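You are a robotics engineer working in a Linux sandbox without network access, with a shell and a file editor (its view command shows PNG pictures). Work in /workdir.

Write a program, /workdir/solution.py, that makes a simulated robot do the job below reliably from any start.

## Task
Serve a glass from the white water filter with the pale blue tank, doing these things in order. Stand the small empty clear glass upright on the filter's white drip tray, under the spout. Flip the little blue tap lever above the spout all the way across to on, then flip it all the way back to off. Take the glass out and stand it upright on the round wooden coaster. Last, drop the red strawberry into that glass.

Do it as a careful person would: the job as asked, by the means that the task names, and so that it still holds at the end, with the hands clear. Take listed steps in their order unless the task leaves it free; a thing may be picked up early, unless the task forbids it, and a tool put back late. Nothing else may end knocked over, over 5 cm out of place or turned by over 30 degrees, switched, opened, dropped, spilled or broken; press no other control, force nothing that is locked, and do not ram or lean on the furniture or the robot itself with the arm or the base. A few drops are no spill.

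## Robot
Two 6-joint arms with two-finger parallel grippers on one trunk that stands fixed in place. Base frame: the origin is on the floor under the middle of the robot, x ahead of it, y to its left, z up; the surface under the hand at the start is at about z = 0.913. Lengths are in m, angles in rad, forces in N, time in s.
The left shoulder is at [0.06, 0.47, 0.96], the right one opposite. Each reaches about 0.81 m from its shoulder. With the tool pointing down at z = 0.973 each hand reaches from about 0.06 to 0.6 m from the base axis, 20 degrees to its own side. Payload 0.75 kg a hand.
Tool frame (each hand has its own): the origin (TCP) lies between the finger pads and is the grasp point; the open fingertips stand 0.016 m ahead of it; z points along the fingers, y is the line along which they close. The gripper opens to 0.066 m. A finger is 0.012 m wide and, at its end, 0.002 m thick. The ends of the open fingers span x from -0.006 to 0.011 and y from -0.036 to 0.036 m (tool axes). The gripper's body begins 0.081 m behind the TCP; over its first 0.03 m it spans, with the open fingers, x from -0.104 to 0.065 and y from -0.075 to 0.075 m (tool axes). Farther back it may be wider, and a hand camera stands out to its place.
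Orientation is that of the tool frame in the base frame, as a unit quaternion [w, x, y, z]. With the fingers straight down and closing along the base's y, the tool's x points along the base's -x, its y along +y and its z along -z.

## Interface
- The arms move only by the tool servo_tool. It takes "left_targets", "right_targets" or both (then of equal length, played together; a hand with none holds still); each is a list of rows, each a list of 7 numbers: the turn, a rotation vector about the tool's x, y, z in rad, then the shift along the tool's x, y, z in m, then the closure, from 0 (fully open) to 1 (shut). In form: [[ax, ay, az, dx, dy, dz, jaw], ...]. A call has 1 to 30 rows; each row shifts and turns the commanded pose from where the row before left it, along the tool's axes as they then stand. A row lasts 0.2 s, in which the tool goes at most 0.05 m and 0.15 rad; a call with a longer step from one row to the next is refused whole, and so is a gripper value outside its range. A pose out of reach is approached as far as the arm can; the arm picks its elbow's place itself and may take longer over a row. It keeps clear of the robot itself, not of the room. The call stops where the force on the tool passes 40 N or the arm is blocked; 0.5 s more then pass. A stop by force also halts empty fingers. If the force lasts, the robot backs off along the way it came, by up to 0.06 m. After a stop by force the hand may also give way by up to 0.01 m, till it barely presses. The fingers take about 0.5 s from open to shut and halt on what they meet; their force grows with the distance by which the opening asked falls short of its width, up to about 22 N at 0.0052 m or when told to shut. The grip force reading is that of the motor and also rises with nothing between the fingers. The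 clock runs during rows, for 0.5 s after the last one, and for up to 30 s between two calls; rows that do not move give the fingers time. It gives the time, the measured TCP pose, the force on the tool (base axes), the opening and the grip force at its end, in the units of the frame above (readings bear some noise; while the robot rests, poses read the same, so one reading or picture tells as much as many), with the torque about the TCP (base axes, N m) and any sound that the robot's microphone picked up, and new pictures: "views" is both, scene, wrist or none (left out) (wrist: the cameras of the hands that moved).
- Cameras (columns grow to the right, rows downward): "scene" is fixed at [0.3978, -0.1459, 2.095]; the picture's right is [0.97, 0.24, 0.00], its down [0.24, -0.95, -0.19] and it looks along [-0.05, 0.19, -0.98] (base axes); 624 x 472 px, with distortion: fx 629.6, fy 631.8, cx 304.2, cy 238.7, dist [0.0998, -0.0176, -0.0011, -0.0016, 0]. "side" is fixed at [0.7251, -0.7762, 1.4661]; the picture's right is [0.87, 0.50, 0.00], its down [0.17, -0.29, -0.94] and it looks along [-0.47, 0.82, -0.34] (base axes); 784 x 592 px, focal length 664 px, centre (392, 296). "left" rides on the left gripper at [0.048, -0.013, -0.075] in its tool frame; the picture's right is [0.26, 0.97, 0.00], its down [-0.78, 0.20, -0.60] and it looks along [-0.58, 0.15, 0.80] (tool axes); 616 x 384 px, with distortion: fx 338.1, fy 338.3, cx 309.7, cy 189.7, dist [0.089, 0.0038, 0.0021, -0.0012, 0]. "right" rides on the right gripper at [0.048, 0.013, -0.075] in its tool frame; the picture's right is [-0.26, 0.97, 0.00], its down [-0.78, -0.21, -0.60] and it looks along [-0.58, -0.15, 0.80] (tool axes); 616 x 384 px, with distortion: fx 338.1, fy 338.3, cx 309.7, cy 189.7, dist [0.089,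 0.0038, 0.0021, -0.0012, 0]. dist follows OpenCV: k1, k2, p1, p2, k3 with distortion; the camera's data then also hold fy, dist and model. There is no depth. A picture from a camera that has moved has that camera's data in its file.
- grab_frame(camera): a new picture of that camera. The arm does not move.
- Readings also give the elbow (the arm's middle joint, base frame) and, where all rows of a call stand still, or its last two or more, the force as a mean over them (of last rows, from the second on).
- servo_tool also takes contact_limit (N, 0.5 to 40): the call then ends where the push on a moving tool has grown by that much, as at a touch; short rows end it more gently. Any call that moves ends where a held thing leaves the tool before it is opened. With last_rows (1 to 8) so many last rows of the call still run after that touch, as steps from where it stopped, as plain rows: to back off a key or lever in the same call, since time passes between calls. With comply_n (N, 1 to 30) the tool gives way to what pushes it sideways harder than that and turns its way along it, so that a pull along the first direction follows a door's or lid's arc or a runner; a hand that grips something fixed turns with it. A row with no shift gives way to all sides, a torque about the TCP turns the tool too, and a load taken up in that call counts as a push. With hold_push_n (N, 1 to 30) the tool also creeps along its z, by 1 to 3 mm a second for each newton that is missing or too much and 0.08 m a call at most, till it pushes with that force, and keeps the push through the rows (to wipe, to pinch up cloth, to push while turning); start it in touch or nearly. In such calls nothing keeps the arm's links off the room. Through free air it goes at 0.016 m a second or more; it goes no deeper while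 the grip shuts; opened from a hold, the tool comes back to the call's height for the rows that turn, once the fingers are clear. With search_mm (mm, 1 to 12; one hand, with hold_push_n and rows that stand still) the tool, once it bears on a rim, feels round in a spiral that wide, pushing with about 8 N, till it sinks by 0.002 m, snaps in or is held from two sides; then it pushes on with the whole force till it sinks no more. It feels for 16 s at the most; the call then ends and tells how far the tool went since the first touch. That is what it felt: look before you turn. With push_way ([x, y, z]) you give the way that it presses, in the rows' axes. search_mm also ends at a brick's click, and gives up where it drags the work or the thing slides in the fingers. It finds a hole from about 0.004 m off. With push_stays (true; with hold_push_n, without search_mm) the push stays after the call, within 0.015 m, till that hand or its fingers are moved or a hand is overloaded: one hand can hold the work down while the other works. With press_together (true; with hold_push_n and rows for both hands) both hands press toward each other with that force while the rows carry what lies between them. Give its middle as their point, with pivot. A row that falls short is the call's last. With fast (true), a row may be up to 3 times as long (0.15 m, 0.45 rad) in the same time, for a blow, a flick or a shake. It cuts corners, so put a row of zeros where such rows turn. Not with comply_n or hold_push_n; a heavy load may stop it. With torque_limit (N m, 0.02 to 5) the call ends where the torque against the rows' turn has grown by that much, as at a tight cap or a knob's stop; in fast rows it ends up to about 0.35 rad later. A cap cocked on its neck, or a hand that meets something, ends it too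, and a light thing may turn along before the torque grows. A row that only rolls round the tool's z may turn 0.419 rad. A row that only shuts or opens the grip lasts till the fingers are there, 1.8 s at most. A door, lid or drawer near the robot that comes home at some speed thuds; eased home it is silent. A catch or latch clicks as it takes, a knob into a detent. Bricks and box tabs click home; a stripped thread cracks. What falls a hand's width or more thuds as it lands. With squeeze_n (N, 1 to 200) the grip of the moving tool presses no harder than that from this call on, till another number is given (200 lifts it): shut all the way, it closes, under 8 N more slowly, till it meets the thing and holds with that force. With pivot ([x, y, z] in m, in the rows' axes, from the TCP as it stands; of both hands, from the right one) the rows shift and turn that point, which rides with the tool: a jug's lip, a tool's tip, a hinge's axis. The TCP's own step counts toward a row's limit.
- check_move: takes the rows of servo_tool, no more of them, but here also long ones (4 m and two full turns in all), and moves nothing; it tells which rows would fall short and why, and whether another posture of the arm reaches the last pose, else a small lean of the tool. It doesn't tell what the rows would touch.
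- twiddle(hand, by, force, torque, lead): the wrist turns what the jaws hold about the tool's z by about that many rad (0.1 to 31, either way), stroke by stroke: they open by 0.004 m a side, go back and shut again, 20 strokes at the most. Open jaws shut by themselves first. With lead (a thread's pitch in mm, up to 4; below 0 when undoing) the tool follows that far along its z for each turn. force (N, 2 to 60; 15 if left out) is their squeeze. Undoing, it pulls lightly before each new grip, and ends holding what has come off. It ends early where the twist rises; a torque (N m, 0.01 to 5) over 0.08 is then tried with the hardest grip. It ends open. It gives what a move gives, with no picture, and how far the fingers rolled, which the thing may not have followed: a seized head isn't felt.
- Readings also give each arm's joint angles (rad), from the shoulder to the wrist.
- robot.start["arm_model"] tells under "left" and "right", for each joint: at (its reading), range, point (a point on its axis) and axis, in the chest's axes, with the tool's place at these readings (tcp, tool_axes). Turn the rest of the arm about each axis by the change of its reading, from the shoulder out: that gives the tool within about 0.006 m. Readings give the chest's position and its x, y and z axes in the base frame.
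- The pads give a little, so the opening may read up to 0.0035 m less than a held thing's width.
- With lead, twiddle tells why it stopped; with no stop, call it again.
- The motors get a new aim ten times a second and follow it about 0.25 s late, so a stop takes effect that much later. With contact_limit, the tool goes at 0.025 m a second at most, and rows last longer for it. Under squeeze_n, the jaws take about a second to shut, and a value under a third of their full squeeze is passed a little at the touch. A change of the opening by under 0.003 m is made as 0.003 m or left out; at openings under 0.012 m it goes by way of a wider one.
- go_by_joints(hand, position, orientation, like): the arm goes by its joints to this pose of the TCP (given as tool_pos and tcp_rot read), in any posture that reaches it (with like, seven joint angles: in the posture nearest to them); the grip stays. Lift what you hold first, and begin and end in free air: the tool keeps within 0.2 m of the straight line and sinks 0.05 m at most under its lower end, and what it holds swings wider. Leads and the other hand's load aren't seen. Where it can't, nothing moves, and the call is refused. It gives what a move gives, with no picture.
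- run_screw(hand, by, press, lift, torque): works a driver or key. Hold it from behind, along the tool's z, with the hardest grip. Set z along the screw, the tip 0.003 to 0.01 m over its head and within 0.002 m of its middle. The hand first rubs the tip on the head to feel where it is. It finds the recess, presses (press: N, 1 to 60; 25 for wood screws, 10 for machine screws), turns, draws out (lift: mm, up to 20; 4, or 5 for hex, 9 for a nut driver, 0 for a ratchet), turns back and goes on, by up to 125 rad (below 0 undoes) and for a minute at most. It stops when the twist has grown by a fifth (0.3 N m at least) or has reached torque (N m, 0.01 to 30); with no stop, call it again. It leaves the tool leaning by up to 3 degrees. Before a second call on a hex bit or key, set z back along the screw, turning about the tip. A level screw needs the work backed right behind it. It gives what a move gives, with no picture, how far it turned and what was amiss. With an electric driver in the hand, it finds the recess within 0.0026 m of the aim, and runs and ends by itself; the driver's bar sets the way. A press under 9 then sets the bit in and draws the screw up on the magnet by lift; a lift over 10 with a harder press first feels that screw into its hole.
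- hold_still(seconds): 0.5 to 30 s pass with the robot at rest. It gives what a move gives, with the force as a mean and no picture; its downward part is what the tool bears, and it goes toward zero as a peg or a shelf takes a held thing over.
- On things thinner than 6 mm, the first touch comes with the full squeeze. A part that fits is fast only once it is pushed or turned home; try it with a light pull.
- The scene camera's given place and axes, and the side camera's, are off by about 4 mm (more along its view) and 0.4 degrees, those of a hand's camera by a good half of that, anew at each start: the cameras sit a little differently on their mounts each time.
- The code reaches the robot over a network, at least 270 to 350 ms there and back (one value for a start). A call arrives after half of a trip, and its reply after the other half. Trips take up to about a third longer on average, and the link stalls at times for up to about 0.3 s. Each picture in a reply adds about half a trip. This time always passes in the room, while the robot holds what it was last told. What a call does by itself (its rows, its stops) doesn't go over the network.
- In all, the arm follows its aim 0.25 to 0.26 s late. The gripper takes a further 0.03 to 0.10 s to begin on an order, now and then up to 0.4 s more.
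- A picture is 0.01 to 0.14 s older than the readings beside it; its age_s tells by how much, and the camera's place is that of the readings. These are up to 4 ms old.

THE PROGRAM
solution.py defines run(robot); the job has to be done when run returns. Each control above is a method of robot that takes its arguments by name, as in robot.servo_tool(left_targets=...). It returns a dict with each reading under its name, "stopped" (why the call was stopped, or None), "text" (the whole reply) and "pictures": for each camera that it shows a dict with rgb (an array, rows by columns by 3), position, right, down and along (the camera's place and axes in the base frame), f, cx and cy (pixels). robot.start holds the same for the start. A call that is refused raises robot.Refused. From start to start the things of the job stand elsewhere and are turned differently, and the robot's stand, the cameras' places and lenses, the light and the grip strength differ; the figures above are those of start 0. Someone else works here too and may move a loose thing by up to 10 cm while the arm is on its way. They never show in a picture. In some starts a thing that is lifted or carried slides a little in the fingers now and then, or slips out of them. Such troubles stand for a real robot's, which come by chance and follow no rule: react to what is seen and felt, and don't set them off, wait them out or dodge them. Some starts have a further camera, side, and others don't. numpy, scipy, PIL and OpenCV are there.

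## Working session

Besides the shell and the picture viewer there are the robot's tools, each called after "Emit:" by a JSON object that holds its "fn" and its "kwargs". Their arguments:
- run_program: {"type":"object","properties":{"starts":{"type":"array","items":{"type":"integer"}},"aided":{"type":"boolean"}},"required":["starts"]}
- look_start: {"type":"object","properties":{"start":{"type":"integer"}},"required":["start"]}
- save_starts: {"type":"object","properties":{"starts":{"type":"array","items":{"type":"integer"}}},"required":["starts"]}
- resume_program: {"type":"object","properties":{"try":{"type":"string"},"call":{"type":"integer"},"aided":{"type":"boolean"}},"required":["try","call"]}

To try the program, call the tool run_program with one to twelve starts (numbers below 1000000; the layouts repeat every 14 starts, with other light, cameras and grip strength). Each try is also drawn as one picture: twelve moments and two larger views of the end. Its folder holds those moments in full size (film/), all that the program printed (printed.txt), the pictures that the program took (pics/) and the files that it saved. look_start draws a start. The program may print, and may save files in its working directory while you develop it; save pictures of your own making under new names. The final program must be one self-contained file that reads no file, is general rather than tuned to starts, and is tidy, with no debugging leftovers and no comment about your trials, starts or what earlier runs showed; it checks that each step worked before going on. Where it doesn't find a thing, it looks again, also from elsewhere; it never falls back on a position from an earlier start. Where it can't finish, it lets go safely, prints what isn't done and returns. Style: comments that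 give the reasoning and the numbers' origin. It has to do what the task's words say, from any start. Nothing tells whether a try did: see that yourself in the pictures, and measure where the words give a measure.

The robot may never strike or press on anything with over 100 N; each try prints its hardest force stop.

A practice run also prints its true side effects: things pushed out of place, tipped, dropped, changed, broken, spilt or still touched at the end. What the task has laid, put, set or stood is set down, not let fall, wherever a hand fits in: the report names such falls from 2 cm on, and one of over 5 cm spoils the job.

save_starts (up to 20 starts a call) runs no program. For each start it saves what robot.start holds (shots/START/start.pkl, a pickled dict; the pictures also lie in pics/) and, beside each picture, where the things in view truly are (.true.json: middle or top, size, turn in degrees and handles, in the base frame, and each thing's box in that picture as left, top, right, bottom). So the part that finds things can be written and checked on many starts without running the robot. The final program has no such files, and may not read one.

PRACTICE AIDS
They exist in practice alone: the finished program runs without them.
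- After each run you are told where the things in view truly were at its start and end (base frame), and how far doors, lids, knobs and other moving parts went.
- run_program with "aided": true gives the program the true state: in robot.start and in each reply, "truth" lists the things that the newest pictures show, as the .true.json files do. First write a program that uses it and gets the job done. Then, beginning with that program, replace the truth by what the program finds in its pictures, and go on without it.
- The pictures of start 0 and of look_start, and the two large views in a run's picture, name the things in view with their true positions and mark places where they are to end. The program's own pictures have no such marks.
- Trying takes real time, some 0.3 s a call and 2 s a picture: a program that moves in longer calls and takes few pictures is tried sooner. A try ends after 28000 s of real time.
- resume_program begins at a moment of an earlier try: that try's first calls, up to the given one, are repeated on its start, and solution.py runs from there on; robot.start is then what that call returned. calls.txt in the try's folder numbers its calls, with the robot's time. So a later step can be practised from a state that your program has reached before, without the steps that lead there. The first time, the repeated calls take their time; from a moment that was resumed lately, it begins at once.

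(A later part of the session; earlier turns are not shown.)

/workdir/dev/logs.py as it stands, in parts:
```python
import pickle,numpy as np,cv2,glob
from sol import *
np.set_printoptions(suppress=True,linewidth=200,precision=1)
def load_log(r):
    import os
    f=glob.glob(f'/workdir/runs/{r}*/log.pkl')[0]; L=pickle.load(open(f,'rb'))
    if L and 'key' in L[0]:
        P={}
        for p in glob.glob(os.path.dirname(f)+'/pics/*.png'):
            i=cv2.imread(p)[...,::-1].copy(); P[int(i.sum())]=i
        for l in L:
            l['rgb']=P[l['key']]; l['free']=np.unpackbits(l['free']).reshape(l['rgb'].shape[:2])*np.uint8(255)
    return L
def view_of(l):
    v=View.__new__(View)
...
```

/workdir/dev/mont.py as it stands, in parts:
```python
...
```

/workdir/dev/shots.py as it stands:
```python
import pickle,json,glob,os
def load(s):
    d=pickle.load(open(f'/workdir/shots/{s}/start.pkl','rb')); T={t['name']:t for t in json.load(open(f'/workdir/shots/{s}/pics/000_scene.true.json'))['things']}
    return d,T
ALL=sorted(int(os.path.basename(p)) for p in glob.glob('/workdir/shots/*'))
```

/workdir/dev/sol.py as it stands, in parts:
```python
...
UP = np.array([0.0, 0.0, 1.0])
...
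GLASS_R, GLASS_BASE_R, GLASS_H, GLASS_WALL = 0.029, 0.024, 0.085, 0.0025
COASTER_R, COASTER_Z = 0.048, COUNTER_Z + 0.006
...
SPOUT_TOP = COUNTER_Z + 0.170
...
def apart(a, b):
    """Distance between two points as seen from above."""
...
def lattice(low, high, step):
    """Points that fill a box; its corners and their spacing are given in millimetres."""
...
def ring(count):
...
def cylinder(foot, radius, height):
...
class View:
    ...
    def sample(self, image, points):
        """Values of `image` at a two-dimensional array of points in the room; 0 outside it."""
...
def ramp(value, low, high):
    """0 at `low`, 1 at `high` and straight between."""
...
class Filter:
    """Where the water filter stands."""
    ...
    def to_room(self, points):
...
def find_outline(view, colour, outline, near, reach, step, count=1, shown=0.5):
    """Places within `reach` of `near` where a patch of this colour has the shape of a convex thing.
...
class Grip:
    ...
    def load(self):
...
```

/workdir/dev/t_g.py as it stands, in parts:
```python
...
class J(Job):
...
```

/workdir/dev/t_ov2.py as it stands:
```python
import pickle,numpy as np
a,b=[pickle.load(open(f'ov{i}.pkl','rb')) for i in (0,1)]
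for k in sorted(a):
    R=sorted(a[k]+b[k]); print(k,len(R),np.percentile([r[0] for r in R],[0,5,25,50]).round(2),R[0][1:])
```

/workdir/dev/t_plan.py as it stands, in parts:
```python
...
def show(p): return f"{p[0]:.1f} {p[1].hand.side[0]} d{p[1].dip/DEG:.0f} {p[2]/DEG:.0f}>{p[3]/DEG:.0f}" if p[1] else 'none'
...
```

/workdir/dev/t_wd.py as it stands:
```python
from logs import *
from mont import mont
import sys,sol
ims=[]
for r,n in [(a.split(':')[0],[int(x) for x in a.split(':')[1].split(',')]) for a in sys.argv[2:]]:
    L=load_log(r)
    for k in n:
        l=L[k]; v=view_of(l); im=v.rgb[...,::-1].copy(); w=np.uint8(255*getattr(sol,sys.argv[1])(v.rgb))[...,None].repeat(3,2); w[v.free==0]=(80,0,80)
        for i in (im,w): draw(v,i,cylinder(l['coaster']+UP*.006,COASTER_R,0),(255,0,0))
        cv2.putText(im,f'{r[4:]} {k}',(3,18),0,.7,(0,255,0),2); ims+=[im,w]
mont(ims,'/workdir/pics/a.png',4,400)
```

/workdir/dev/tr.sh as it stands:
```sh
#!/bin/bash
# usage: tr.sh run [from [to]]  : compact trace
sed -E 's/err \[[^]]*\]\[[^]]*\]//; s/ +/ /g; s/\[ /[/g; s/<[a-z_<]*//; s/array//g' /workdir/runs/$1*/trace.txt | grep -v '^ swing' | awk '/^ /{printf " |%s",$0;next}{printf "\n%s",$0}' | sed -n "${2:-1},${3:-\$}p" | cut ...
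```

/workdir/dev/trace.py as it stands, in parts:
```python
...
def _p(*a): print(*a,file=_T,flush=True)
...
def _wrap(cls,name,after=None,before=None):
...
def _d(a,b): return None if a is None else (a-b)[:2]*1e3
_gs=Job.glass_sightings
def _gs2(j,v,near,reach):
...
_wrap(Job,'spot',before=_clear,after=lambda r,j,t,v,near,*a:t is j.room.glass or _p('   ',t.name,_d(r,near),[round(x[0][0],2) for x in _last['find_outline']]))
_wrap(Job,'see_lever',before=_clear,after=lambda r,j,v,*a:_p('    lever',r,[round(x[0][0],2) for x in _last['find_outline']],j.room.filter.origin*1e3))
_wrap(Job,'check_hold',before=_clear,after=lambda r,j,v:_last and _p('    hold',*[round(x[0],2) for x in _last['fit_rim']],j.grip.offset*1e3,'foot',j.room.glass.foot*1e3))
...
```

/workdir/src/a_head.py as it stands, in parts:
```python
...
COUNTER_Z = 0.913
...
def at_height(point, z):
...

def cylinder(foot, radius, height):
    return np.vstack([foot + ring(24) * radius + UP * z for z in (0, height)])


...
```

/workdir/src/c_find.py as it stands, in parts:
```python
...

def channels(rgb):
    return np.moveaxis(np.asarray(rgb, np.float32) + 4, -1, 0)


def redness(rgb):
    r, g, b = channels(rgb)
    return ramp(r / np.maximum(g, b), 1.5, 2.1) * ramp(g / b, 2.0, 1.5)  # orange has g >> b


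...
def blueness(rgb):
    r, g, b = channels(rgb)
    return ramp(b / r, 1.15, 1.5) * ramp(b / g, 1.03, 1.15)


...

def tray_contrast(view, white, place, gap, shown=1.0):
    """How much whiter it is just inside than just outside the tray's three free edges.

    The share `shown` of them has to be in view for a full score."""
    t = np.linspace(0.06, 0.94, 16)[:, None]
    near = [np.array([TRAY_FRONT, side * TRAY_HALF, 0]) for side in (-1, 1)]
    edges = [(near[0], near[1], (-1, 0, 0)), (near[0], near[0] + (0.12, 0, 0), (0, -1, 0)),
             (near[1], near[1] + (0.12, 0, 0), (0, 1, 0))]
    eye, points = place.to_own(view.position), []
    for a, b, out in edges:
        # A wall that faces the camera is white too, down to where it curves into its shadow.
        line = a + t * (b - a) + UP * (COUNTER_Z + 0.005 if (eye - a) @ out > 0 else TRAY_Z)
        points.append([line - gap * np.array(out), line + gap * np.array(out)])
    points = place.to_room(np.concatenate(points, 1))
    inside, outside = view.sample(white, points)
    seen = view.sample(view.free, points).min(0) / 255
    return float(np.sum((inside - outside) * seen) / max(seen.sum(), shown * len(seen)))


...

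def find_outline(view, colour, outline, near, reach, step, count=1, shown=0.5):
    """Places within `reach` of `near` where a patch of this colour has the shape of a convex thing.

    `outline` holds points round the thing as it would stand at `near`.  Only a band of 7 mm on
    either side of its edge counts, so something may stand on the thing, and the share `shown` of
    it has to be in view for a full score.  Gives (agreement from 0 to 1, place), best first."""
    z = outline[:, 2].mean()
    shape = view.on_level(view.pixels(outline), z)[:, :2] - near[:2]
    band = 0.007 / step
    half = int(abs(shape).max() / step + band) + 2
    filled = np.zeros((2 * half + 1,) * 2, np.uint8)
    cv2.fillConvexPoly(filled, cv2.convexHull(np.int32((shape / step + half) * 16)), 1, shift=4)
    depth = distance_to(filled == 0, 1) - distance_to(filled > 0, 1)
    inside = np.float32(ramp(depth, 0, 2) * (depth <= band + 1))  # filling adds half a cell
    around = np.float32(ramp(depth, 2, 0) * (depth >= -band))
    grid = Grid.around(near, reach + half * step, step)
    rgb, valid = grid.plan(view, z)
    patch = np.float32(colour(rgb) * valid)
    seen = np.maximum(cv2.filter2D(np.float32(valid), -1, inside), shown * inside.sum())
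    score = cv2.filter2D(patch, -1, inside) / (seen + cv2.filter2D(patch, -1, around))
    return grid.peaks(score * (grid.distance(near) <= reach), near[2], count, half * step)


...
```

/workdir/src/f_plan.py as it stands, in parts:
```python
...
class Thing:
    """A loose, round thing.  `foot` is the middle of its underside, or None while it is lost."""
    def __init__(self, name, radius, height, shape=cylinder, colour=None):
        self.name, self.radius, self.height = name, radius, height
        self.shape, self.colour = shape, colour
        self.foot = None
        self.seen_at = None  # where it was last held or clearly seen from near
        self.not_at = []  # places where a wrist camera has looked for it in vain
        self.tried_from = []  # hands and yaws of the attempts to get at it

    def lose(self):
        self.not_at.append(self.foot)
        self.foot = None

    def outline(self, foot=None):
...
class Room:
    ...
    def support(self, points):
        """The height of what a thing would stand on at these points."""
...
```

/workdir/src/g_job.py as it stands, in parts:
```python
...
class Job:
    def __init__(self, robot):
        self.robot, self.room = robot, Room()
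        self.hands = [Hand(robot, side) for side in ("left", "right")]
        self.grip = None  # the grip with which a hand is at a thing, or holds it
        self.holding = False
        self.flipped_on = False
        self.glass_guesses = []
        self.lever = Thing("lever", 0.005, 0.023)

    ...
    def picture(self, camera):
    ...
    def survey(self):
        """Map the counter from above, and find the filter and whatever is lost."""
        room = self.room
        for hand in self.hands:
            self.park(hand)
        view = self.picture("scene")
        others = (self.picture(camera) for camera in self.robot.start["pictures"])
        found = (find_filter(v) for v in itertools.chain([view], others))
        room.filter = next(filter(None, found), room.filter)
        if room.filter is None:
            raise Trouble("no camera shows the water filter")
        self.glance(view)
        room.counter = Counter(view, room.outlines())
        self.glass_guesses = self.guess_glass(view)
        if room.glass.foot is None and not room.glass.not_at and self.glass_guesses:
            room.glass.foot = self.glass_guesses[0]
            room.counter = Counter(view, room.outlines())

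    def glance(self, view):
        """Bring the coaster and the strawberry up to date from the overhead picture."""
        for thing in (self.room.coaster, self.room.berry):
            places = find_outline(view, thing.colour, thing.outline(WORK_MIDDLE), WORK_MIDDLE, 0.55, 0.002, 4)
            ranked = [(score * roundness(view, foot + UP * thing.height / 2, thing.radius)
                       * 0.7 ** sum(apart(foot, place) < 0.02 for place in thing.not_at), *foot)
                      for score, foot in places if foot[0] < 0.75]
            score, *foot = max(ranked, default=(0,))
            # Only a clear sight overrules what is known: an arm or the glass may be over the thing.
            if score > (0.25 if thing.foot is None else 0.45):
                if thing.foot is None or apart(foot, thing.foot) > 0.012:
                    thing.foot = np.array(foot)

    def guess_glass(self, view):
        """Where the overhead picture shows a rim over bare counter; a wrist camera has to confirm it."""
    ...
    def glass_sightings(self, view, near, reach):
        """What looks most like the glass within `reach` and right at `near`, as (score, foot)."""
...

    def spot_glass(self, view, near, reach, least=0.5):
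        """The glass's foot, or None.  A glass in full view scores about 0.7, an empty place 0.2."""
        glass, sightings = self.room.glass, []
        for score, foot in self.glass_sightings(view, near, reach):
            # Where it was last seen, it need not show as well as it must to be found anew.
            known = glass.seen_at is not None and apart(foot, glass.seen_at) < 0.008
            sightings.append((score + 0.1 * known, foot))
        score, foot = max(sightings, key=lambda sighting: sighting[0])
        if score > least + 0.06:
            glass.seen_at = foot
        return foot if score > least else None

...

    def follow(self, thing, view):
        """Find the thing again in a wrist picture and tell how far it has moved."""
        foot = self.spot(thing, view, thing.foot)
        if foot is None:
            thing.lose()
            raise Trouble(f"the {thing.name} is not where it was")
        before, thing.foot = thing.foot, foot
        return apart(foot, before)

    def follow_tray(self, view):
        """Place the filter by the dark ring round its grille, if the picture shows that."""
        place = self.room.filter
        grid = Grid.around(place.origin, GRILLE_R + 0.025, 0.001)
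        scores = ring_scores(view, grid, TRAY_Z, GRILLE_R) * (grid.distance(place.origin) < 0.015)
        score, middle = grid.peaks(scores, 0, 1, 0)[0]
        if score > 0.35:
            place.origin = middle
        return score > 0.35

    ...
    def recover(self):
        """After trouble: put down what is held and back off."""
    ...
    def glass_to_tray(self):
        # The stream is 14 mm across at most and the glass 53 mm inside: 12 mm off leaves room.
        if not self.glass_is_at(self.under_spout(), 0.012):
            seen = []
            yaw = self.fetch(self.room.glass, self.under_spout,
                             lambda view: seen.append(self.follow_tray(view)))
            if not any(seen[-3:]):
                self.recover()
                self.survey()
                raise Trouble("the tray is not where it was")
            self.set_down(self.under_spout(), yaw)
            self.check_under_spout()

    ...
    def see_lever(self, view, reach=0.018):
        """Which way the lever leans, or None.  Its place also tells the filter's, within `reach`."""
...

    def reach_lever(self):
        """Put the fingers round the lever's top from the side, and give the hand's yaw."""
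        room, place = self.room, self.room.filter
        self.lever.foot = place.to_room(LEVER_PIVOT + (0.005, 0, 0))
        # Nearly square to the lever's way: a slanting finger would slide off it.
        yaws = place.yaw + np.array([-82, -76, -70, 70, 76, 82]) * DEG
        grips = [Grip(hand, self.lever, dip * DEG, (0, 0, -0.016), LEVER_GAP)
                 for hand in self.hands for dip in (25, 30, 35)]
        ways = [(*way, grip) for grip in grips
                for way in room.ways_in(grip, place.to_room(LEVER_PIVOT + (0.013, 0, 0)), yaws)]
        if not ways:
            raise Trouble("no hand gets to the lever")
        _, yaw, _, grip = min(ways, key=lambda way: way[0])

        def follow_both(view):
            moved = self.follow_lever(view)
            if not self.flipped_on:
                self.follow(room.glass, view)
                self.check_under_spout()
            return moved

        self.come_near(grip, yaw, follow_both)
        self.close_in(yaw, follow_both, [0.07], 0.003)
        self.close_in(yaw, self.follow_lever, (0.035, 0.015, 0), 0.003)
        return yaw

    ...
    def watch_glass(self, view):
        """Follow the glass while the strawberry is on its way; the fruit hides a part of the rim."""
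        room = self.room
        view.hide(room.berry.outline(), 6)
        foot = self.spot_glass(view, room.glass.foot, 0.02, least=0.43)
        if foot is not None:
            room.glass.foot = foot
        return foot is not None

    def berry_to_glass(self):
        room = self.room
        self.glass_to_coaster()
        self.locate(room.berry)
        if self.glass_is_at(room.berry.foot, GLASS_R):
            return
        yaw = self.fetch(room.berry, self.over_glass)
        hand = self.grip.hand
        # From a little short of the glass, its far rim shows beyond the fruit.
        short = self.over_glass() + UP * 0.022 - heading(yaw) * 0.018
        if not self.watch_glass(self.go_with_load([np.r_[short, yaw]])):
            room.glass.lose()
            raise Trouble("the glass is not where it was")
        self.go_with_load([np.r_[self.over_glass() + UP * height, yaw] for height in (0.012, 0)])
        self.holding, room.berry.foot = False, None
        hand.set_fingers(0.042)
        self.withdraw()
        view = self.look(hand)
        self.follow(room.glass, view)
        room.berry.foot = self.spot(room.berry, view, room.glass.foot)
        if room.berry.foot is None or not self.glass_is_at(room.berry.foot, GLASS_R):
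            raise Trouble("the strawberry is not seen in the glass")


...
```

View /workdir/pics/a.png

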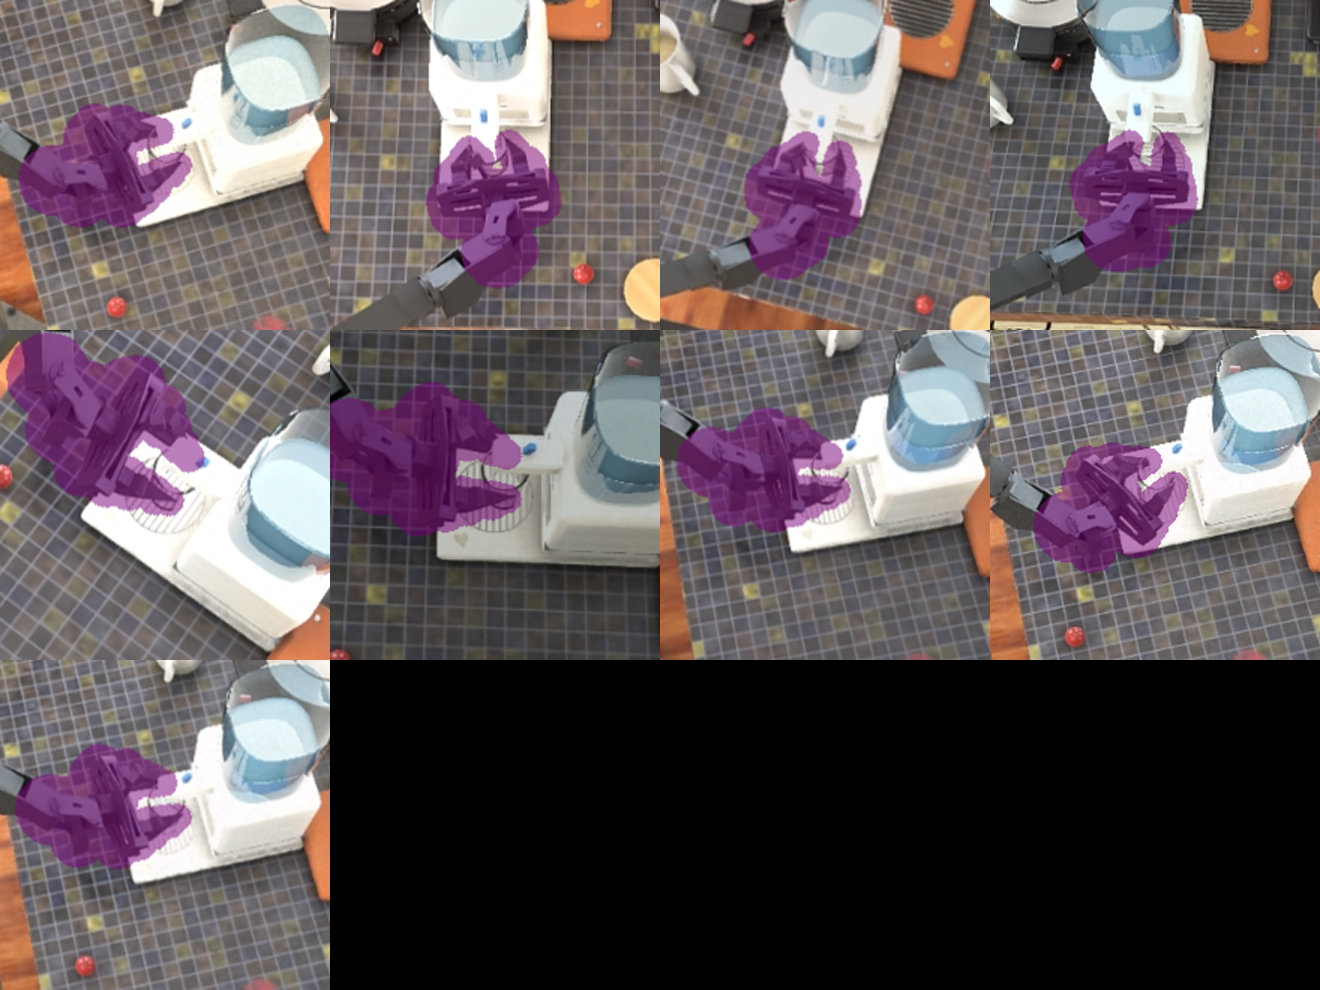

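```bash
cd /workdir/dev; cat > t_ts.py <<'EOF'
from logs import *
import glob,os
for r in sorted(glob.glob('/workdir/runs/025_*')):
    first=cv2.imread(sorted(glob.glob(r+'/pics/*scene.png'))[0])[...,::-1].copy()
    r=os.path.basename(r); L=load_log(r)
    for k,l in enumerate(L):
        if l['side']=='scene' and apart(l['glass'],l['filter'][0])<.02:
            v=view_of(l); f=Filter(*l['filter'][0][:2],l['filter'][1]); o=[]
            P=f.to_room(lattice((50,-110,0),(240,110,0),3)+UP*SPOUT_TOP)[None]
            for d in ((0,0,0),(.005,0,0),(.01,0,0),(0,.01,0),(.02,0,0),(0,-.02,0),(.05,0,0)):
                m=v.sample(v.free,P)>250; m&=v.sample(v.free,P+d)>250
                a,b=v.sample(first,P+d)[m].ravel(),v.sample(v.rgb,P)[m].ravel(); o.append(round(np.corrcoef(a,b)[0,1],3))
            print(r,k,m.mean().round(2),*o)
EOF
python3 t_ts.py
cat > t_co2.py <<'EOF'
from logs import *
import glob,os,sys,sol
from shots import load
def ch(rgb,k):
    v=np.moveaxis(np.asarray(rgb,np.float32),-1,0); return (v+4)*(1+k*ramp(v,243,252))
def wood(k):
    def f(rgb):
        r,g,b=ch(rgb,k); return (ramp(r / b, 1.2, 1.4) * ramp(r / b, 3.4, 2.7) * ramp(r / g, 0.96, 1.0)* ramp(r / g, 1.75, 1.55) * ramp(r, 70, 110))
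    return f
res={}
runs=sorted(glob.glob('/workdir/runs/02[2-5]_*'))[int(sys.argv[1])::2]
for r in runs:
    r=os.path.basename(r); L=[l for l in load_log(r) if l['side']!='scene']
    K=[k for k,l in enumerate(L) if 'carry' in l['tag'] and 'coaster' in l['tag']]
    for k in K:
        l=L[k]; last=apart(l['glass'],l['coaster'])<.012
        if not last and k%3: continue
        for gain in (1,1.35):
          for nm,kk,hide,shown in (('old',0,0,.5),('hide.3',.2,1,.3),('hide.4',.2,1,.4),('clip',.2,0,.5)):
            v=view_of(l); v.rgb=np.uint8(np.clip(v.rgb*float(gain),0,255))
            if hide: v.hide(np.vstack([l['glass']+ring(24)*GLASS_BASE_R,l['glass']+ring(24)*GLASS_R+UP*GLASS_H]),2)
            c=l['coaster']; pk=find_outline(v,wood(kk),cylinder(c,COASTER_R,.006),c,.13,.0015,3,shown)
            t=[(s,apart(p,c)) for s,p in pk if apart(p,c)<.008]; f=[s for s,p in pk if apart(p,c)>=.008]
            if last: res.setdefault((nm,gain,'true'),[]).append((t[0][0] if t else 0,r,k)); res.setdefault((nm,gain,'off'),[]).append((-t[0][1]*100 if t else 0,r,k))
            res.setdefault((nm,gain,'false'),[]).append((-max(f),r,k))
pickle.dump(res,open(f'ov{sys.argv[1]}.pkl','wb'))
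EOF
python3 t_co2.py 0 & python3 t_co2.py 1; wait; sed -i 's/^a,b=/np.set_printoptions(precision=2)\na,b=/' t_ov2.py; python3 t_ov2.py
```

```text
025_start19 53 1.0 0.998 0.907 0.81 0.796 0.653 0.504 0.325
025_start24 14 1.0 0.999 0.934 0.872 0.726 0.723 0.488 0.331
025_start32 43 1.0 0.999 0.945 0.88 0.748 0.738 0.53 0.334
025_start46 31 1.0 1.0 0.944 0.886 0.776 0.744 0.494 0.36
025_start51 35 1.0 0.999 0.885 0.785 0.846 0.635 0.628 0.285
025_start73 14 1.0 0.999 0.891 0.786 0.808 0.628 0.554 0.317
025_start82 31 1.0 0.999 0.906 0.81 0.822 0.622 0.627 0.294
025_start99 18 1.0 0.997 0.899 0.794 0.819 0.62 0.617 0.304
025_start99 45 1.0 0.993 0.909 0.803 0.826 0.623 0.61 0.309
('clip', 1, 'false') 143 [-0.64 -0.45 -0.38 -0.25] ('022_start109', 54)
('clip', 1, 'off') 34 [-0.4  -0.35 -0.19 -0.11] ('024_start30', 45)
('clip', 1, 'true') 34 [0.   0.48 0.53 0.54] ('023_start20', 73)
('clip', 1.35, 'false') 143 [-0.6  -0.45 -0.38 -0.25] ('023_start20', 81)
('clip', 1.35, 'off') 34 [-0.65 -0.42 -0.31 -0.21] ('024_start28', 48)
('clip', 1.35, 'true') 34 [0.   0.   0.51 0.54] ('023_start117', 60)
('hide.3', 1, 'false') 143 [-0.68 -0.58 -0.49 -0.32] ('022_start108', 39)
('hide.3', 1, 'off') 34 [-0.41 -0.26 -0.14 -0.11] ('024_start27', 44)
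('hide.3', 1, 'true') 34 [0.   0.62 0.82 0.86] ('023_start20', 73)
('hide.3', 1.35, 'false') 143 [-0.69 -0.58 -0.49 -0.32] ('022_start108', 39)
('hide.3', 1.35, 'off') 34 [-0.41 -0.32 -0.21 -0.13] ('024_start27', 44)
('hide.3', 1.35, 'true') 34 [0.   0.56 0.8  0.83] ('023_start20', 73)
('hide.4', 1, 'false') 143 [-0.59 -0.49 -0.43 -0.29] ('023_start20', 81)
('hide.4', 1, 'off') 34 [-0.41 -0.27 -0.14 -0.11] ('024_start27', 44)
('hide.4', 1, 'true') 34 [0.   0.32 0.82 0.86] ('023_start20', 73)
('hide.4', 1.35, 'false') 143 [-0.6  -0.49 -0.43 -0.29] ('023_start116', 57)
('hide.4', 1.35, 'off') 34 [-0.41 -0.32 -0.22 -0.13] ('024_start27', 44)
('hide.4', 1.35, 'true') 34 [0.   0.48 0.8  0.83] ('023_start20', 73)
('old', 1, 'false') 143 [-0.63 -0.45 -0.39 -0.25] ('022_start109', 54)
('old', 1, 'off') 34 [-0.4  -0.35 -0.19 -0.11] ('024_start30', 45)
('old', 1, 'true') 34 [0.   0.46 0.52 0.53] ('023_start20', 73)
('old', 1.35, 'false') 143 [-0.58 -0.45 -0.38 -0.24] ('023_start20', 81)
('old', 1.35, 'off') 34 [-0.41 -0.35 -0.14 -0.11] ('024_start27', 44)
('old', 1.35, 'true') 34 [0.   0.   0.   0.45] ('022_start106', 46)
```

```bash
cd /workdir/dev; python3 - <<'EOF'
import pickle
a,b=[pickle.load(open(f'ov{i}.pkl','rb')) for i in (0,1)]
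for k in [('hide.4',1,'true'),('hide.3',1,'true'),('hide.4',1.35,'true'),('hide.4',1,'false'),('hide.3',1,'false')]:
    print(k,[(round(abs(x[0]),2),x[1][4:],x[2]) for x in sorted(a[k]+b[k])[:7]])
EOF
```

```text
('hide.4', 1, 'true') [(0, 'start20', 73), (0, 'start20', 106), (0.5, 'start19', 92), (0.76, 'start117', 60), (0.77, 'start23', 59), (0.79, 'start109', 56), (0.8, 'start28', 48)]
('hide.3', 1, 'true') [(0, 'start20', 73), (0.59, 'start20', 106), (0.64, 'start19', 92), (0.77, 'start23', 59), (0.78, 'start117', 60), (0.79, 'start109', 56), (0.8, 'start28', 48)]
('hide.4', 1.35, 'true') [(0, 'start20', 73), (0.48, 'start19', 92), (0.49, 'start20', 106), (0.5, 'start32', 69), (0.59, 'start117', 60), (0.73, 'start23', 59), (0.74, 'start28', 48)]
('hide.4', 1, 'false') [(0.59, 'start20', 81), (0.53, 'start108', 39), (0.53, 'start20', 105), (0.52, 'start20', 106), (0.5, 'start28', 48), (0.5, 'start110', 74), (0.5, 'start117', 60)]
('hide.3', 1, 'false') [(0.68, 'start108', 39), (0.67, 'start20', 81), (0.66, 'start20', 106), (0.66, 'start110', 69), (0.62, 'start23', 57), (0.61, 'start109', 54), (0.59, 'start29', 42)]
```

```bash
cd /workdir/dev; python3 t_wd.py woodiness 023_start20:73,81,106 022_start108:39 023_start117:60 022_start110:69; W=200 tr.sh 025_start19 2>/dev/null; W=170 ./tr.sh 025_start19 | sed -n '9,62p' | cut -c1-150
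```

```text
#5 close_in l t21 p [482 -55 984] miss [-0.3 1.4 -0.9] 0.3 F19 w66.0/0  | glass [0.8 0. ] [(0.6, 1), (0.3, 59)]
#6 close_in l t23 p [485 -63 975] miss [-1. 1.2 -1.1] 0.2 F20 w66.0/0  | glass [-1.5 0.2] [(0.56, 1), (0.23, 59)]
#7 pick l t25 p [484 -65 975] F6 w51.9/21  | hold 0.6 [5.2 -1.8 -62.7] foot [484.5 -70.4 912. ]
CARRY [492.9 196.3 929. ] -60
#8 go_with_load l t27 p [485 -65 1002] miss [0.9 -0.3 -4.6] 0.6 F9 w53.9/0  | hold 0.35 0.61 [2.7 0.7 -81.8] foot [486. -67.1 919.8] | tray False [492
TROUBLE the glass has slid in the fingers
#10 go_with_load2<put_by<recover l t30 p [486 -63 1004] miss [1. 1.5 4. ] 0.3 F24 w53.0/22  | hold 0.48 0.61 [12.2 -0.5 -88.5] foot [489.6 -75.3 915.3
#11 go_with_load2<put_by<recover l t32 p [482 -56 1004] miss [-0.3 -0.9 6.3] 0.7 F23 w53.0/21  | hold 0.61 [11.6 0.9 -88. ] foot [487.6 -67.7 915.9]
#12 set_down2<put_by<recover l t37 p [459 18 1083] miss [1.5 0. 1.9] 0.4 F18 w66.0/0  | glass [3.8 -4.4] [(0.73, 6), (0.33, 88)]
PICK glass left 30 -70 [491.3 -72.1 913. ]
#13 come_near l t37 p [458 19 1082] F18 w66.0/0  | glass [-0. 0.1] [(0.72, 0), (0.34, 89)]
#14 close_in l t42 p [468 -4 1042] miss [0.6 1.3 -0.7] 0.4 F16 w66.0/0  | glass [-0.1 0.1] [(0.73, 0), (0.31, 83)]
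#15 close_in l t44 p [473 -24 1023] miss [-0.4 -1.5 -1. ] 0.3 F18 w66.0/0  | glass [0.3 -0.1] [(0.68, 0), (0.4, 78)]
#16 close_in l t47 p [479 -38 1006] miss [-0.6 0.6 -1.4] 0.4 F17 w66.0/0  | glass [-0.2 0.2] [(0.65, 0), (0.36, 70)]
#17 close_in l t49 p [483 -50 995] miss [0.1 -0.5 -0.4] 0.2 F19 w66.0/0  | glass [-0.1 0.2] [(0.64, 0), (0.37, 66)]
#18 close_in l t51 p [489 -59 986] miss [2. -0.1 0.9] 0.3 F21 w66.0/0  | glass [-0.3 -0.1] [(0.61, 0), (0.29, 59)]
#19 close_in l t53 p [491 -68 976] miss [1.4 0.1 0.5] 0.3 F20 w66.0/0  | glass [-0. -0.1] [(0.55, 0), (0.0, 179)]
#20 pick l t55 p [492 -69 977] F17 w51.5/18  | hold 0.57 [3.2 -0.8 -64.6] foot [492.2 -72.3 912.1]
CARRY [492.9 196.3 929. ] -60
TROUBLE stopped in row 3 (left hand): the held thing left the tool; the commanded pose is now the measured one
#21 recover l t62 p [466 3 1097] miss [1.6 0.5 8. ] 0.8 F19 w65.8/0  | glass [7.4 -18.8] [(0.7, 20), (0.34, 87)]
PICK glass right 45 20 [499.6 -91.2 913. ]
#22 come_near r t77 p [419 -112 1089] F16 w66.0/0  | glass [0.1 -1.1] [(0.77, 1), (0.35, 108)]
#23 close_in r t80 p [450 -109 1058] miss [-0.9 1. -0.7] 0.2 F19 w66.0/0  | glass [-0.1 0.1] [(0.71, 0), (0.5, 122)]
#24 close_in r t83 p [464 -105 1033] miss [0. 0.7 -2. ] 0.4 F8 w66.0/0  | glass [0.2 0.2] [(0.71, 0), (0.43, 114)]
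#25 close_in r t85 p [474 -100 1015] miss [-1.2 1.4 -0.5] 0.3 F19 w66.0/0  | glass [-0. -0.] [(0.63, 0), (0.33, 56)]
#26 close_in r t87 p [483 -98 1001] miss [0.2 0.6 1.1] 0.3 F19 w66.0/0  | glass [0.3 0.9] [(0.67, 1), (0.35, 10)]
#27 close_in r t89 p [489 -93 989] miss [-1. 1.6 1.5] 0.5 F19 w66.0/0  | glass [-0.3 -0.4] [(0.62, 0), (0.23, 19)]
#28 close_in r t92 p [496 -91 976] miss [-0.2 2.1 -0.1] 0.6 F19 w66.0/0  | glass [-0. 0.1] [(0.5, 0), (0.25, 20)]
#29 close_in r t94 p [497 -92 974] miss [1. 0.6 -1.8] 0.3 F16 w66.0/0  | glass [-0.1 -0.2] [(0.49, 0), (0.18, 44)]
#30 pick r t95 p [498 -93 975] F8 w51.0/18  | hold 0.69 [2.7 0.3 -63. ] foot [500.8 -92.2 911.5]
CARRY [435. 35. 913.] 30
#31 go_with_load r t97 p [499 -94 1000] miss [0.2 -0.4 -7. ] 1.0 F12 w51.0/18  | hold 0.74 [4.4 0.9 -63.9] foot [501.8 -92.1 935.6]
#32 go_with_load r t99 p [478 -58 1003] miss [-0.6 0.7 -4.8] 0.9 F24 w51.0/17  | hold 0.67 [4.4 0. -63.7] foot [480.8 -56. 938.9]
#33 go_with_load r t101 p [457 -22 1005] miss [-1.8 -0.8 -2.4] 0.4 F24 w51.0/17  | hold 0.69 [3.2 0.6 -62.9] foot [459.9 -20.7 941.8]
#34 go_with_load r t103 p [447 5 1006] miss [0.2 -0.6 -0.5] 0.4 F26 w51.0/17  | hold 0.76 [3.2 0.2 -62.8] foot [449.1 6.7 943.1]
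#35 go_with_load r t105 p [430 32 1005] miss [-2.1 -0.8 -1.1] 0.7 F27 w51.0/18  | hold 0.81 [3.9 -0.2 -63.6] foot [433.1 34.7 941.6]
#37 go_with_load2<fetch<glass_to_tray r t108 p [429 35 978] miss [-2.5 1.8 -4. ] 0.8 F8 w51.0/18  | hold 0.79 [3.9 0.4 -63.3] foot [431.5 37.2 914.2]
#38 go_with_load2<fetch<glass_to_tray r t109 p [431 35 975] miss [-1. 2.7 2.8] 0.5 F13 w51.0/17  | hold 0.79 [2.8 0.1 -62.7] foot [433.3 37.2 912.5]
#39 set_down2<fetch<glass_to_tray r t114 p [386 5 1066] miss [1.9 -1.7 -1.6] 1.2 F20 w66.0/0  | glass [-1.4 -0.5] [(0.68, 1), (0.36, 52)]
PICK glass left 30 10 [431.9 36.7 913. ]
#40 come_near l t126 p [336 22 1060] F20 w65.8/0  | glass [0.5 0.3] [(0.68, 1), (0.22, 60)]
#41 close_in l t129 p [362 27 1040] miss [-0.3 2.5 -2.9] 0.7 F13 w65.8/0  | glass [-0. -0.2] [(0.7, 0), (0.28, 57)]
#42 close_in l t131 p [380 30 1021] miss [-1.2 1.8 -3. ] 0.3 F5 w65.8/0  | glass [0. -0.2] [(0.65, 0), (0.29, 30)]
#43 close_in l t134 p [397 31 1005] miss [-0.4 0.5 -3.2] 0.4 F10 w65.8/0  | glass [-0.2 0.3] [(0.65, 0), (0.28, 20)]
#44 close_in l t136 p [409 33 994] miss [0.3 0.6 -1.8] 0.2 F6 w65.8/0  | glass [0.3 0. ] [(0.62, 0), (0.27, 22)]
#45 close_in l t138 p [420 33 986] miss [0.6 -1.9 1. ] 0.3 F18 w65.8/0  | glass [-0.1 -0.2] [(0.57, 0), (0.2, 59)]
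#46 close_in l t141 p [428 37 975] miss [-0.3 0.6 -1. ] 0.4 F5 w65.8/0  | glass [2.3 -0.1] [(0.54, 2), (0.24, 20)]
#47 pick l t143 p [429 36 974] F11 w53.9/18  | hold 0.62 [3.9 0.1 -58.4] foot [432.7 37.2 915.7]
CARRY [492.9 196.3 929. ] 10
#48 go_with_load l t144 p [430 33 992] miss [0.9 -3. -9.5] 0.8 F10 w53.9/18  | hold 0.63 [5.7 -1.2 -62.3] foot [435.2 33.8 930.1] | tray False [492.9 
#49 go_with_load l t147 p [442 77 1000] miss [-0.3 0. -5.4] 0.8 F21 w53.9/18  | hold 0.68 [5.8 -0.9 -62.1] foot [446.8 77.7 938.2] | tray False [492.9
#50 go_with_load l t149 p [457 116 1002] miss [0.2 -0.7 -3.6] 0.2 F19 w53.9/19  | hold 0.73 [4.8 -0.4 -61.8] foot [461.7 116.5 940.2] | tray False [49
#51 go_with_load l t152 p [473 156 1004] miss [-0.2 0.1 -1.2] 0.4 F18 w53.9/18  | hold 0.72 [5.1 0. -61.5] foot [477.5 156.8 942.6] | tray False [492.
```

View /workdir/pics/a.png

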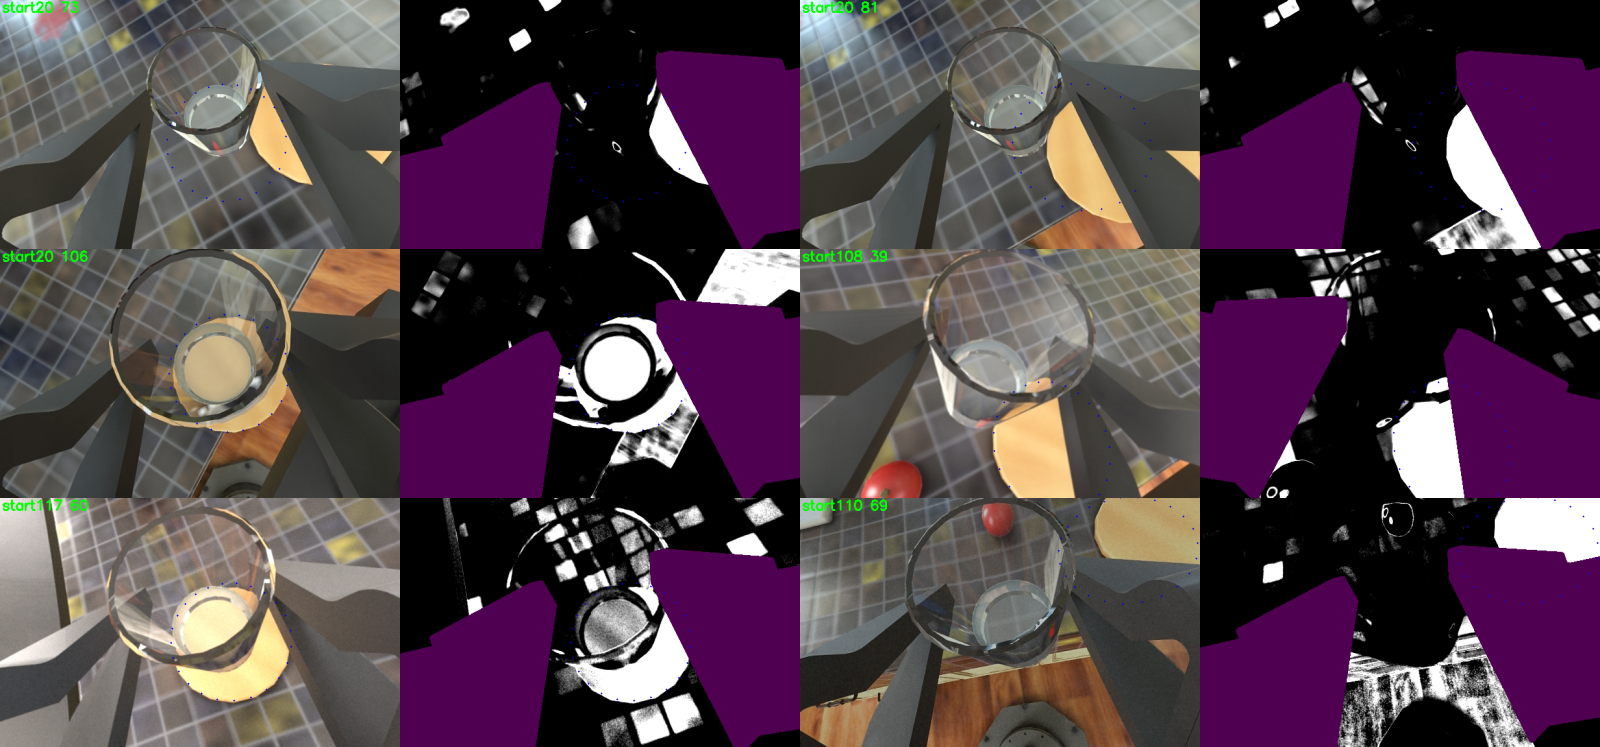

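```bash
cd /workdir; python3 - <<'EOF'
p='/workdir/src/c_find.py'; s=open(p).read()
s=s.replace('''def channels(rgb):
    return np.moveaxis(np.asarray(rgb, np.float32) + 4, -1, 0)
''','''def channels(rgb):
    """Red, green and blue.  One that is burnt out stands for more light than it can show."""
    values = np.moveaxis(np.asarray(rgb, np.float32), -1, 0)
    return (values + 4) * (1 + 0.2 * ramp(values, 243, 252))
''')
s=s.replace('''    return ramp(b / r, 1.15, 1.5) * ramp(b / g, 1.03, 1.15)
''','''    # Once blue is burnt out, green may catch up with it.
    return ramp(b / r, 1.15, 1.5) * np.maximum(ramp(b / g, 1.03, 1.15), ramp(b, 235, 250))
''')
s=s.replace('''    r, g, b = channels(rgb)
    low, high = np.minimum(np.minimum(r, g), b), np.maximum(np.maximum(r, g), b)
''','''    low, high = rgb.min(-1) + 4.0, rgb.max(-1) + 4.0
''')
s=s.replace('''def tray_contrast(view, white, place, gap, shown=1.0):
    """How much whiter it is just inside than just outside the tray's three free edges.

    The share `shown` of them has to be in view for a full score."""
''','''def tray_contrast(view, white, place, gap):
    """How much whiter it is just inside than just outside the tray's three free edges."""
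''')
s=s.replace('''    points = place.to_room(np.concatenate(points, 1))
    inside, outside = view.sample(white, points)
    seen = view.sample(view.free, points).min(0) / 255
    return float(np.sum((inside - outside) * seen) / max(seen.sum(), shown * len(seen)))
''','''    inside, outside = view.sample(white, place.to_room(np.concatenate(points, 1)))
    return float(np.mean(inside - outside))
''')
s=s.replace("def find_outline(view, colour, outline, near, reach, step, count=1, shown=0.5):","def find_outline(view, colour, outline, near, reach, step, count=1, shown=0.4):")
open(p,'w').write(s)

p='/workdir/src/g_job.py'; s=open(p).read()
a=s.index("    def spot_glass("); b=s.index("    def follow(self")
s=s[:a]+'''    def colour_sightings(self, thing, view, near, reach):
        """The same for the coaster or the strawberry, which are told by colour and outline."""
        room, free = self.room, view.free
        if thing is room.berry and room.glass.foot is not None:
            # Little else can show pink on the glass's floor, so a faint patch will do there.
            floor = room.glass.foot + UP * 0.008
            score, foot = find_outline(view, pinkness, thing.outline(floor), floor, 0.015, 0.001)[0]
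            yield score + 0.25, foot
        if thing is room.coaster and room.glass.foot is not None:  # water takes the wood's colour away
            view.free = free.copy()
            view.hide(cylinder(room.glass.foot, GLASS_BASE_R, GLASS_H, GLASS_R), 2)
        near = at_height(near, COUNTER_Z if thing is room.coaster else room.support(near))
        best = find_outline(view, thing.colour, thing.outline(near), near, reach, 0.0015)[0][1]
        for foot in (best, near):  # once more, for the outline depends on the place
            yield find_outline(view, thing.colour, thing.outline(foot), foot, 0.008, 0.0007)[0]
        view.free = free

    def spot(self, thing, view, near, reach=0.13):
        """The thing's foot if a wrist picture shows it within `reach`, which allows for a shove.

        In full view the glass scores about 0.7 and the others 0.8; chance gives 0.4 and 0.5."""
        if thing is self.room.glass:
            least, sightings = 0.5, self.glass_sightings(view, near, reach)
        else:
            least, sightings = 0.62, self.colour_sightings(thing, view, near, reach)
        # Where it was last seen, it need not show as well as it must to be found anew.
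        score, *foot = max((score * (1.25 if thing.was_seen_at(foot) else 1), *foot)
                           for score, foot in sightings)
        if score > 1.12 * least:
            thing.seen_at = np.array(foot)
        return np.array(foot) if score > least else None

'''+s[b:]
s=s.replace('''                if thing.foot is None or apart(foot, thing.foot) > 0.012:
                    thing.foot = np.array(foot)
''','''                if thing.foot is None or apart(foot, thing.foot) > 0.012:
                    thing.foot = np.array(foot)
                    thing.seen_at = thing.foot if score > 0.45 else thing.seen_at
''')
s=s.replace('''        foot = self.spot_glass(view, room.glass.foot, 0.02, least=0.43)
''','''        foot = self.spot(room.glass, view, room.glass.foot, 0.02)
''')
s=s.replace('''        view = self.picture("scene")
        others = (''','''        view = self.overhead = self.picture("scene")
        others = (''')
s=s.replace('''        self.glass_guesses = []
''','''        self.overhead = None  # the picture that the map is made from
        self.glass_guesses = []
''')
s=s.replace('''    def follow_tray(self, view):''','''    def filter_has_moved(self):
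        """Whether its body and tank lie otherwise in the overhead picture than at the survey.

        In place, the two pictures correlate by 0.99; a shift of 10 mm takes that under 0.9."""
        view = self.picture("scene")
        points = self.room.filter.to_room(lattice((50, -110, 0), (240, 110, 0), 3) + UP * SPOUT_TOP)[None]
        shown = view.sample(view.free, points) > 250
        before, now = (view.sample(v.rgb, points)[shown].ravel() for v in (self.overhead, view))
        return len(now) > 0 and np.corrcoef(before, now)[0, 1] < 0.9

    def follow_tray(self, view):''')
s=s.replace('''            if not any(seen[-3:]):
                self.recover()''','''            if not any(seen[-3:]) and self.filter_has_moved():  # a bright camera burns the ring out
                self.recover()''')
open(p,'w').write(s)

p='/workdir/src/a_head.py'; s=open(p).read()
s=s.replace('''def cylinder(foot, radius, height):
    return np.vstack([foot + ring(24) * radius + UP * z for z in (0, height)])
''','''def cylinder(foot, radius, height, top_radius=None):
    return np.vstack([foot + ring(24) * radius, foot + ring(24) * (top_radius or radius) + UP * height])
''')
open(p,'w').write(s)
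p='/workdir/src/f_plan.py'; s=open(p).read()
s=s.replace('''    def lose(self):''','''    def was_seen_at(self, place):
        return self.seen_at is not None and apart(place, self.seen_at) < 0.008

    def lose(self):''')
s=s.replace("# where it was last held or clearly seen from near","# where it was last held or clearly seen")
open(p,'w').write(s)

p='/workdir/dev/trace.py'; s=open(p).read()
a=s.index("_gs=Job.glass_sightings"); b=s.index("_wrap(Job,'see_lever'")
s=s[:a]+'''def _sight(name):
    f=getattr(Job,name)
    def g(j,*a):
        r=list(f(j,*a)); near=a[-2]; j._q=sorted(((round(float(q),2),round(apart(x,near)*1e3)) for q,x in r),reverse=True); j._q=[j._q[0]]+[x for x in j._q if abs(x[1]-j._q[0][1])>4][:1]; return r
    setattr(Job,name,g)
_sight('glass_sightings'); _sight('colour_sightings')
_wrap(Job,'spot',after=lambda r,j,t,v,near,*a:_p('   ',t.name,_d(r,near),j._q))
_wrap(Job,'filter_has_moved',after=lambda r,j:_p('    filter moved',r))
'''+s[b:]
open(p,'w').write(s)
EOF
dev/build.sh dev/trace.py; cd dev; cat > t_ov.py <<'EOF'
from logs import *
from t_g import J
import sys,glob,os,sol
from shots import load
def med(s,c):
    return np.median(load(s)[0]['pictures'][c]['rgb'].reshape(-1,3),0)
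fo=sol.find_outline; last=[]
def fo2(*a,**k): r=fo(*a,**k); last.append(r[0][0]); return r
sol.find_outline=fo2
res={}
for r in sorted(glob.glob('/workdir/runs/02[2-5]_*'))[int(sys.argv[1])::2]:
    r=os.path.basename(r); s=int(r.split('start')[1])
    if s==20: continue
    L=[l for l in load_log(r) if l['side']!='scene']; M={c:med(s,c) for c in('left','right')}
    sd=[k for k,l in enumerate(L) if l['tag'].startswith('go_with_load<set_down') or l['tag'].startswith('go_with_load<_sd') if 'carry' in L[k-1]['tag']]
    for nm,tgt,rb in (('real',0,0),('dark cold',68,.9),('dark warm',68,1.28),('bright cold',150,.9),('bright warm',150,1.28)):
        def V(k):
            l=L[k]; v=view_of(l); m=M[l['side']]; c=np.sqrt(rb/(m[0]/m[2]))
            if tgt: v.rgb=np.uint8(np.clip(v.rgb*(tgt/m.mean())*np.array([c,1,1/c]),0,255))
            j=J(l); j.lever=Thing('lever',.005,.02); last.clear(); return v,j,l
        put=lambda what,x:res.setdefault((what,nm),[]).append((round(float(x),2),r,k))
        def sc(k,name,near):
            v,j,l=V(k); t=getattr(j.room,name); S=list(j.colour_sightings(t,v,near,.13)); return S
        for k,l in enumerate(L):
            t=l['tag']
            if k+1 in sd and apart(l['glass'],l['coaster'])<.02:
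                put('coaster',max([q for kk in (k-1,k) for q,f in sc(kk,'coaster',l['coaster']) if apart(f,l['coaster'])<.008],default=0))
            if 'carry' in t and 'coaster' in t and k%3==0:
                put('coaster false',-max([q for q,f in sc(k,'coaster',l['coaster']) if apart(f,l['coaster'])>.012],default=0))
            if ('lever' in t.split('<')[0] or 'reach_lever' in t) and k%2:
                v,j,l=V(k); j.see_lever(v); put('lever',max(last)); put('lever gap',max(last)-min(last[0],last[2]))
            if 'pick<fetch<berry' in t and not l['holding'] and k%2:
                put('berry',max(q for q,f in sc(k,'berry',l['berry'])[1:]))
            if t.startswith('come_near') and 'berry' not in t:
                put('berry false',-max([q for q,f in sc(k,'berry',np.array([*(l['filter'][0][:2]+(.07,-.28)),COUNTER_Z]))[1:] if apart(f,l['berry'])>.03],default=0))
            if t.startswith('set_down') and 'coaster' in t and apart(l['glass'],l['coaster'])<.02:
                put('pink false',-(sc(k,'berry',l['glass'])[0][0]-.25))
            if t.startswith('berry_to_glass'):
                put('pink',sc(k,'berry',l['glass'])[0][0]-.25)
pickle.dump(res,open(f'ov{sys.argv[1]}.pkl','wb'))
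EOF
time (python3 t_ov.py 0 & python3 t_ov.py 1; wait); python3 t_ov2.py
```

```text
('berry', 'bright cold') 85 [0.63 0.7  0.76 0.8 ] ('022_start105', 53)
('berry', 'bright warm') 85 [0.67 0.72 0.77 0.8 ] ('022_start105', 53)
('berry', 'dark cold') 85 [0.66 0.71 0.76 0.79] ('023_start23', 63)
('berry', 'dark warm') 85 [0.74 0.77 0.82 0.84] ('023_start23', 63)
('berry', 'real') 85 [0.74 0.8  0.82 0.84] ('023_start23', 63)
('berry false', 'bright cold') 144 [-0.37 -0.25 -0.16 -0.08] ('023_start21', 17)
('berry false', 'bright warm') 144 [-0.74 -0.58 -0.54 -0.48] ('023_start21', 27)
('berry false', 'dark cold') 144 [-0.34 -0.23 -0.14 -0.06] ('023_start21', 17)
('berry false', 'dark warm') 144 [-0.73 -0.57 -0.53 -0.46] ('023_start21', 27)
('berry false', 'real') 144 [-0.62 -0.54 -0.43 -0.32] ('023_start21', 27)
('coaster', 'bright cold') 32 [0.06 0.12 0.46 0.84] ('025_start99', 65)
('coaster', 'bright warm') 32 [0.32 0.39 0.61 0.73] ('025_start73', 40)
('coaster', 'dark cold') 32 [0.12 0.2  0.71 0.85] ('024_start28', 48)
('coaster', 'dark warm') 32 [0.79 0.82 0.88 0.91] ('023_start21', 45)
('coaster', 'real') 32 [0.79 0.83 0.88 0.91] ('023_start23', 59)
('coaster false', 'bright cold') 112 [-0.51 -0.38 -0.03  0.  ] ('022_start110', 69)
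('coaster false', 'bright warm') 112 [-0.63 -0.54 -0.46 -0.22] ('023_start116', 57)
('coaster false', 'dark cold') 112 [-0.48 -0.16 -0.    0.  ] ('022_start110', 72)
('coaster false', 'dark warm') 112 [-0.47 -0.41 -0.13 -0.  ] ('023_start21', 39)
('coaster false', 'real') 112 [-0.51 -0.34 -0.12  0.  ] ('023_start23', 57)
('lever', 'bright cold') 149 [0.55 0.62 0.71 0.77] ('022_start106', 29)
('lever', 'bright warm') 149 [0.62 0.75 0.82 0.88] ('025_start32', 49)
('lever', 'dark cold') 149 [0.71 0.81 0.86 0.88] ('025_start24', 19)
('lever', 'dark warm') 149 [0.64 0.79 0.85 0.88] ('025_start24', 19)
('lever', 'real') 149 [0.71 0.83 0.86 0.88] ('024_start115', 33)
('lever gap', 'bright cold') 149 [0.09 0.17 0.23 0.29] ('025_start73', 23)
('lever gap', 'bright warm') 149 [0.12 0.29 0.37 0.4 ] ('025_start32', 49)
('lever gap', 'dark cold') 149 [0.29 0.34 0.37 0.38] ('025_start46', 39)
('lever gap', 'dark warm') 149 [0.29 0.33 0.38 0.39] ('025_start46', 39)
('lever gap', 'real') 149 [0.29 0.34 0.37 0.39] ('025_start46', 39)
('pink', 'bright cold') 32 [0.23 0.39 0.69 0.75] ('023_start119', 65)
('pink', 'bright warm') 32 [0.54 0.63 0.7  0.75] ('022_start105', 67)
('pink', 'dark cold') 32 [0.26 0.33 0.6  0.71] ('022_start105', 67)
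('pink', 'dark warm') 32 [0.66 0.78 0.82 0.84] ('022_start105', 67)
('pink', 'real') 32 [0.64 0.71 0.8  0.84] ('022_start105', 67)
('pink false', 'bright cold') 32 [-0.17 -0.08 -0.01 -0.  ] ('023_start22', 44)
('pink false', 'bright warm') 32 [-0.22 -0.14 -0.04 -0.02] ('024_start115', 54)
('pink false', 'dark cold') 32 [-0.01 -0.   -0.   -0.  ] ('023_start115', 54)
('pink false', 'dark warm') 32 [-0.11 -0.02 -0.02 -0.  ] ('025_start73', 44)
('pink false', 'real') 32 [-0.21 -0.18 -0.07 -0.01] ('024_start29', 46)
real	1m57.079s
user	3m27.304s
sys	0m16.289s
```

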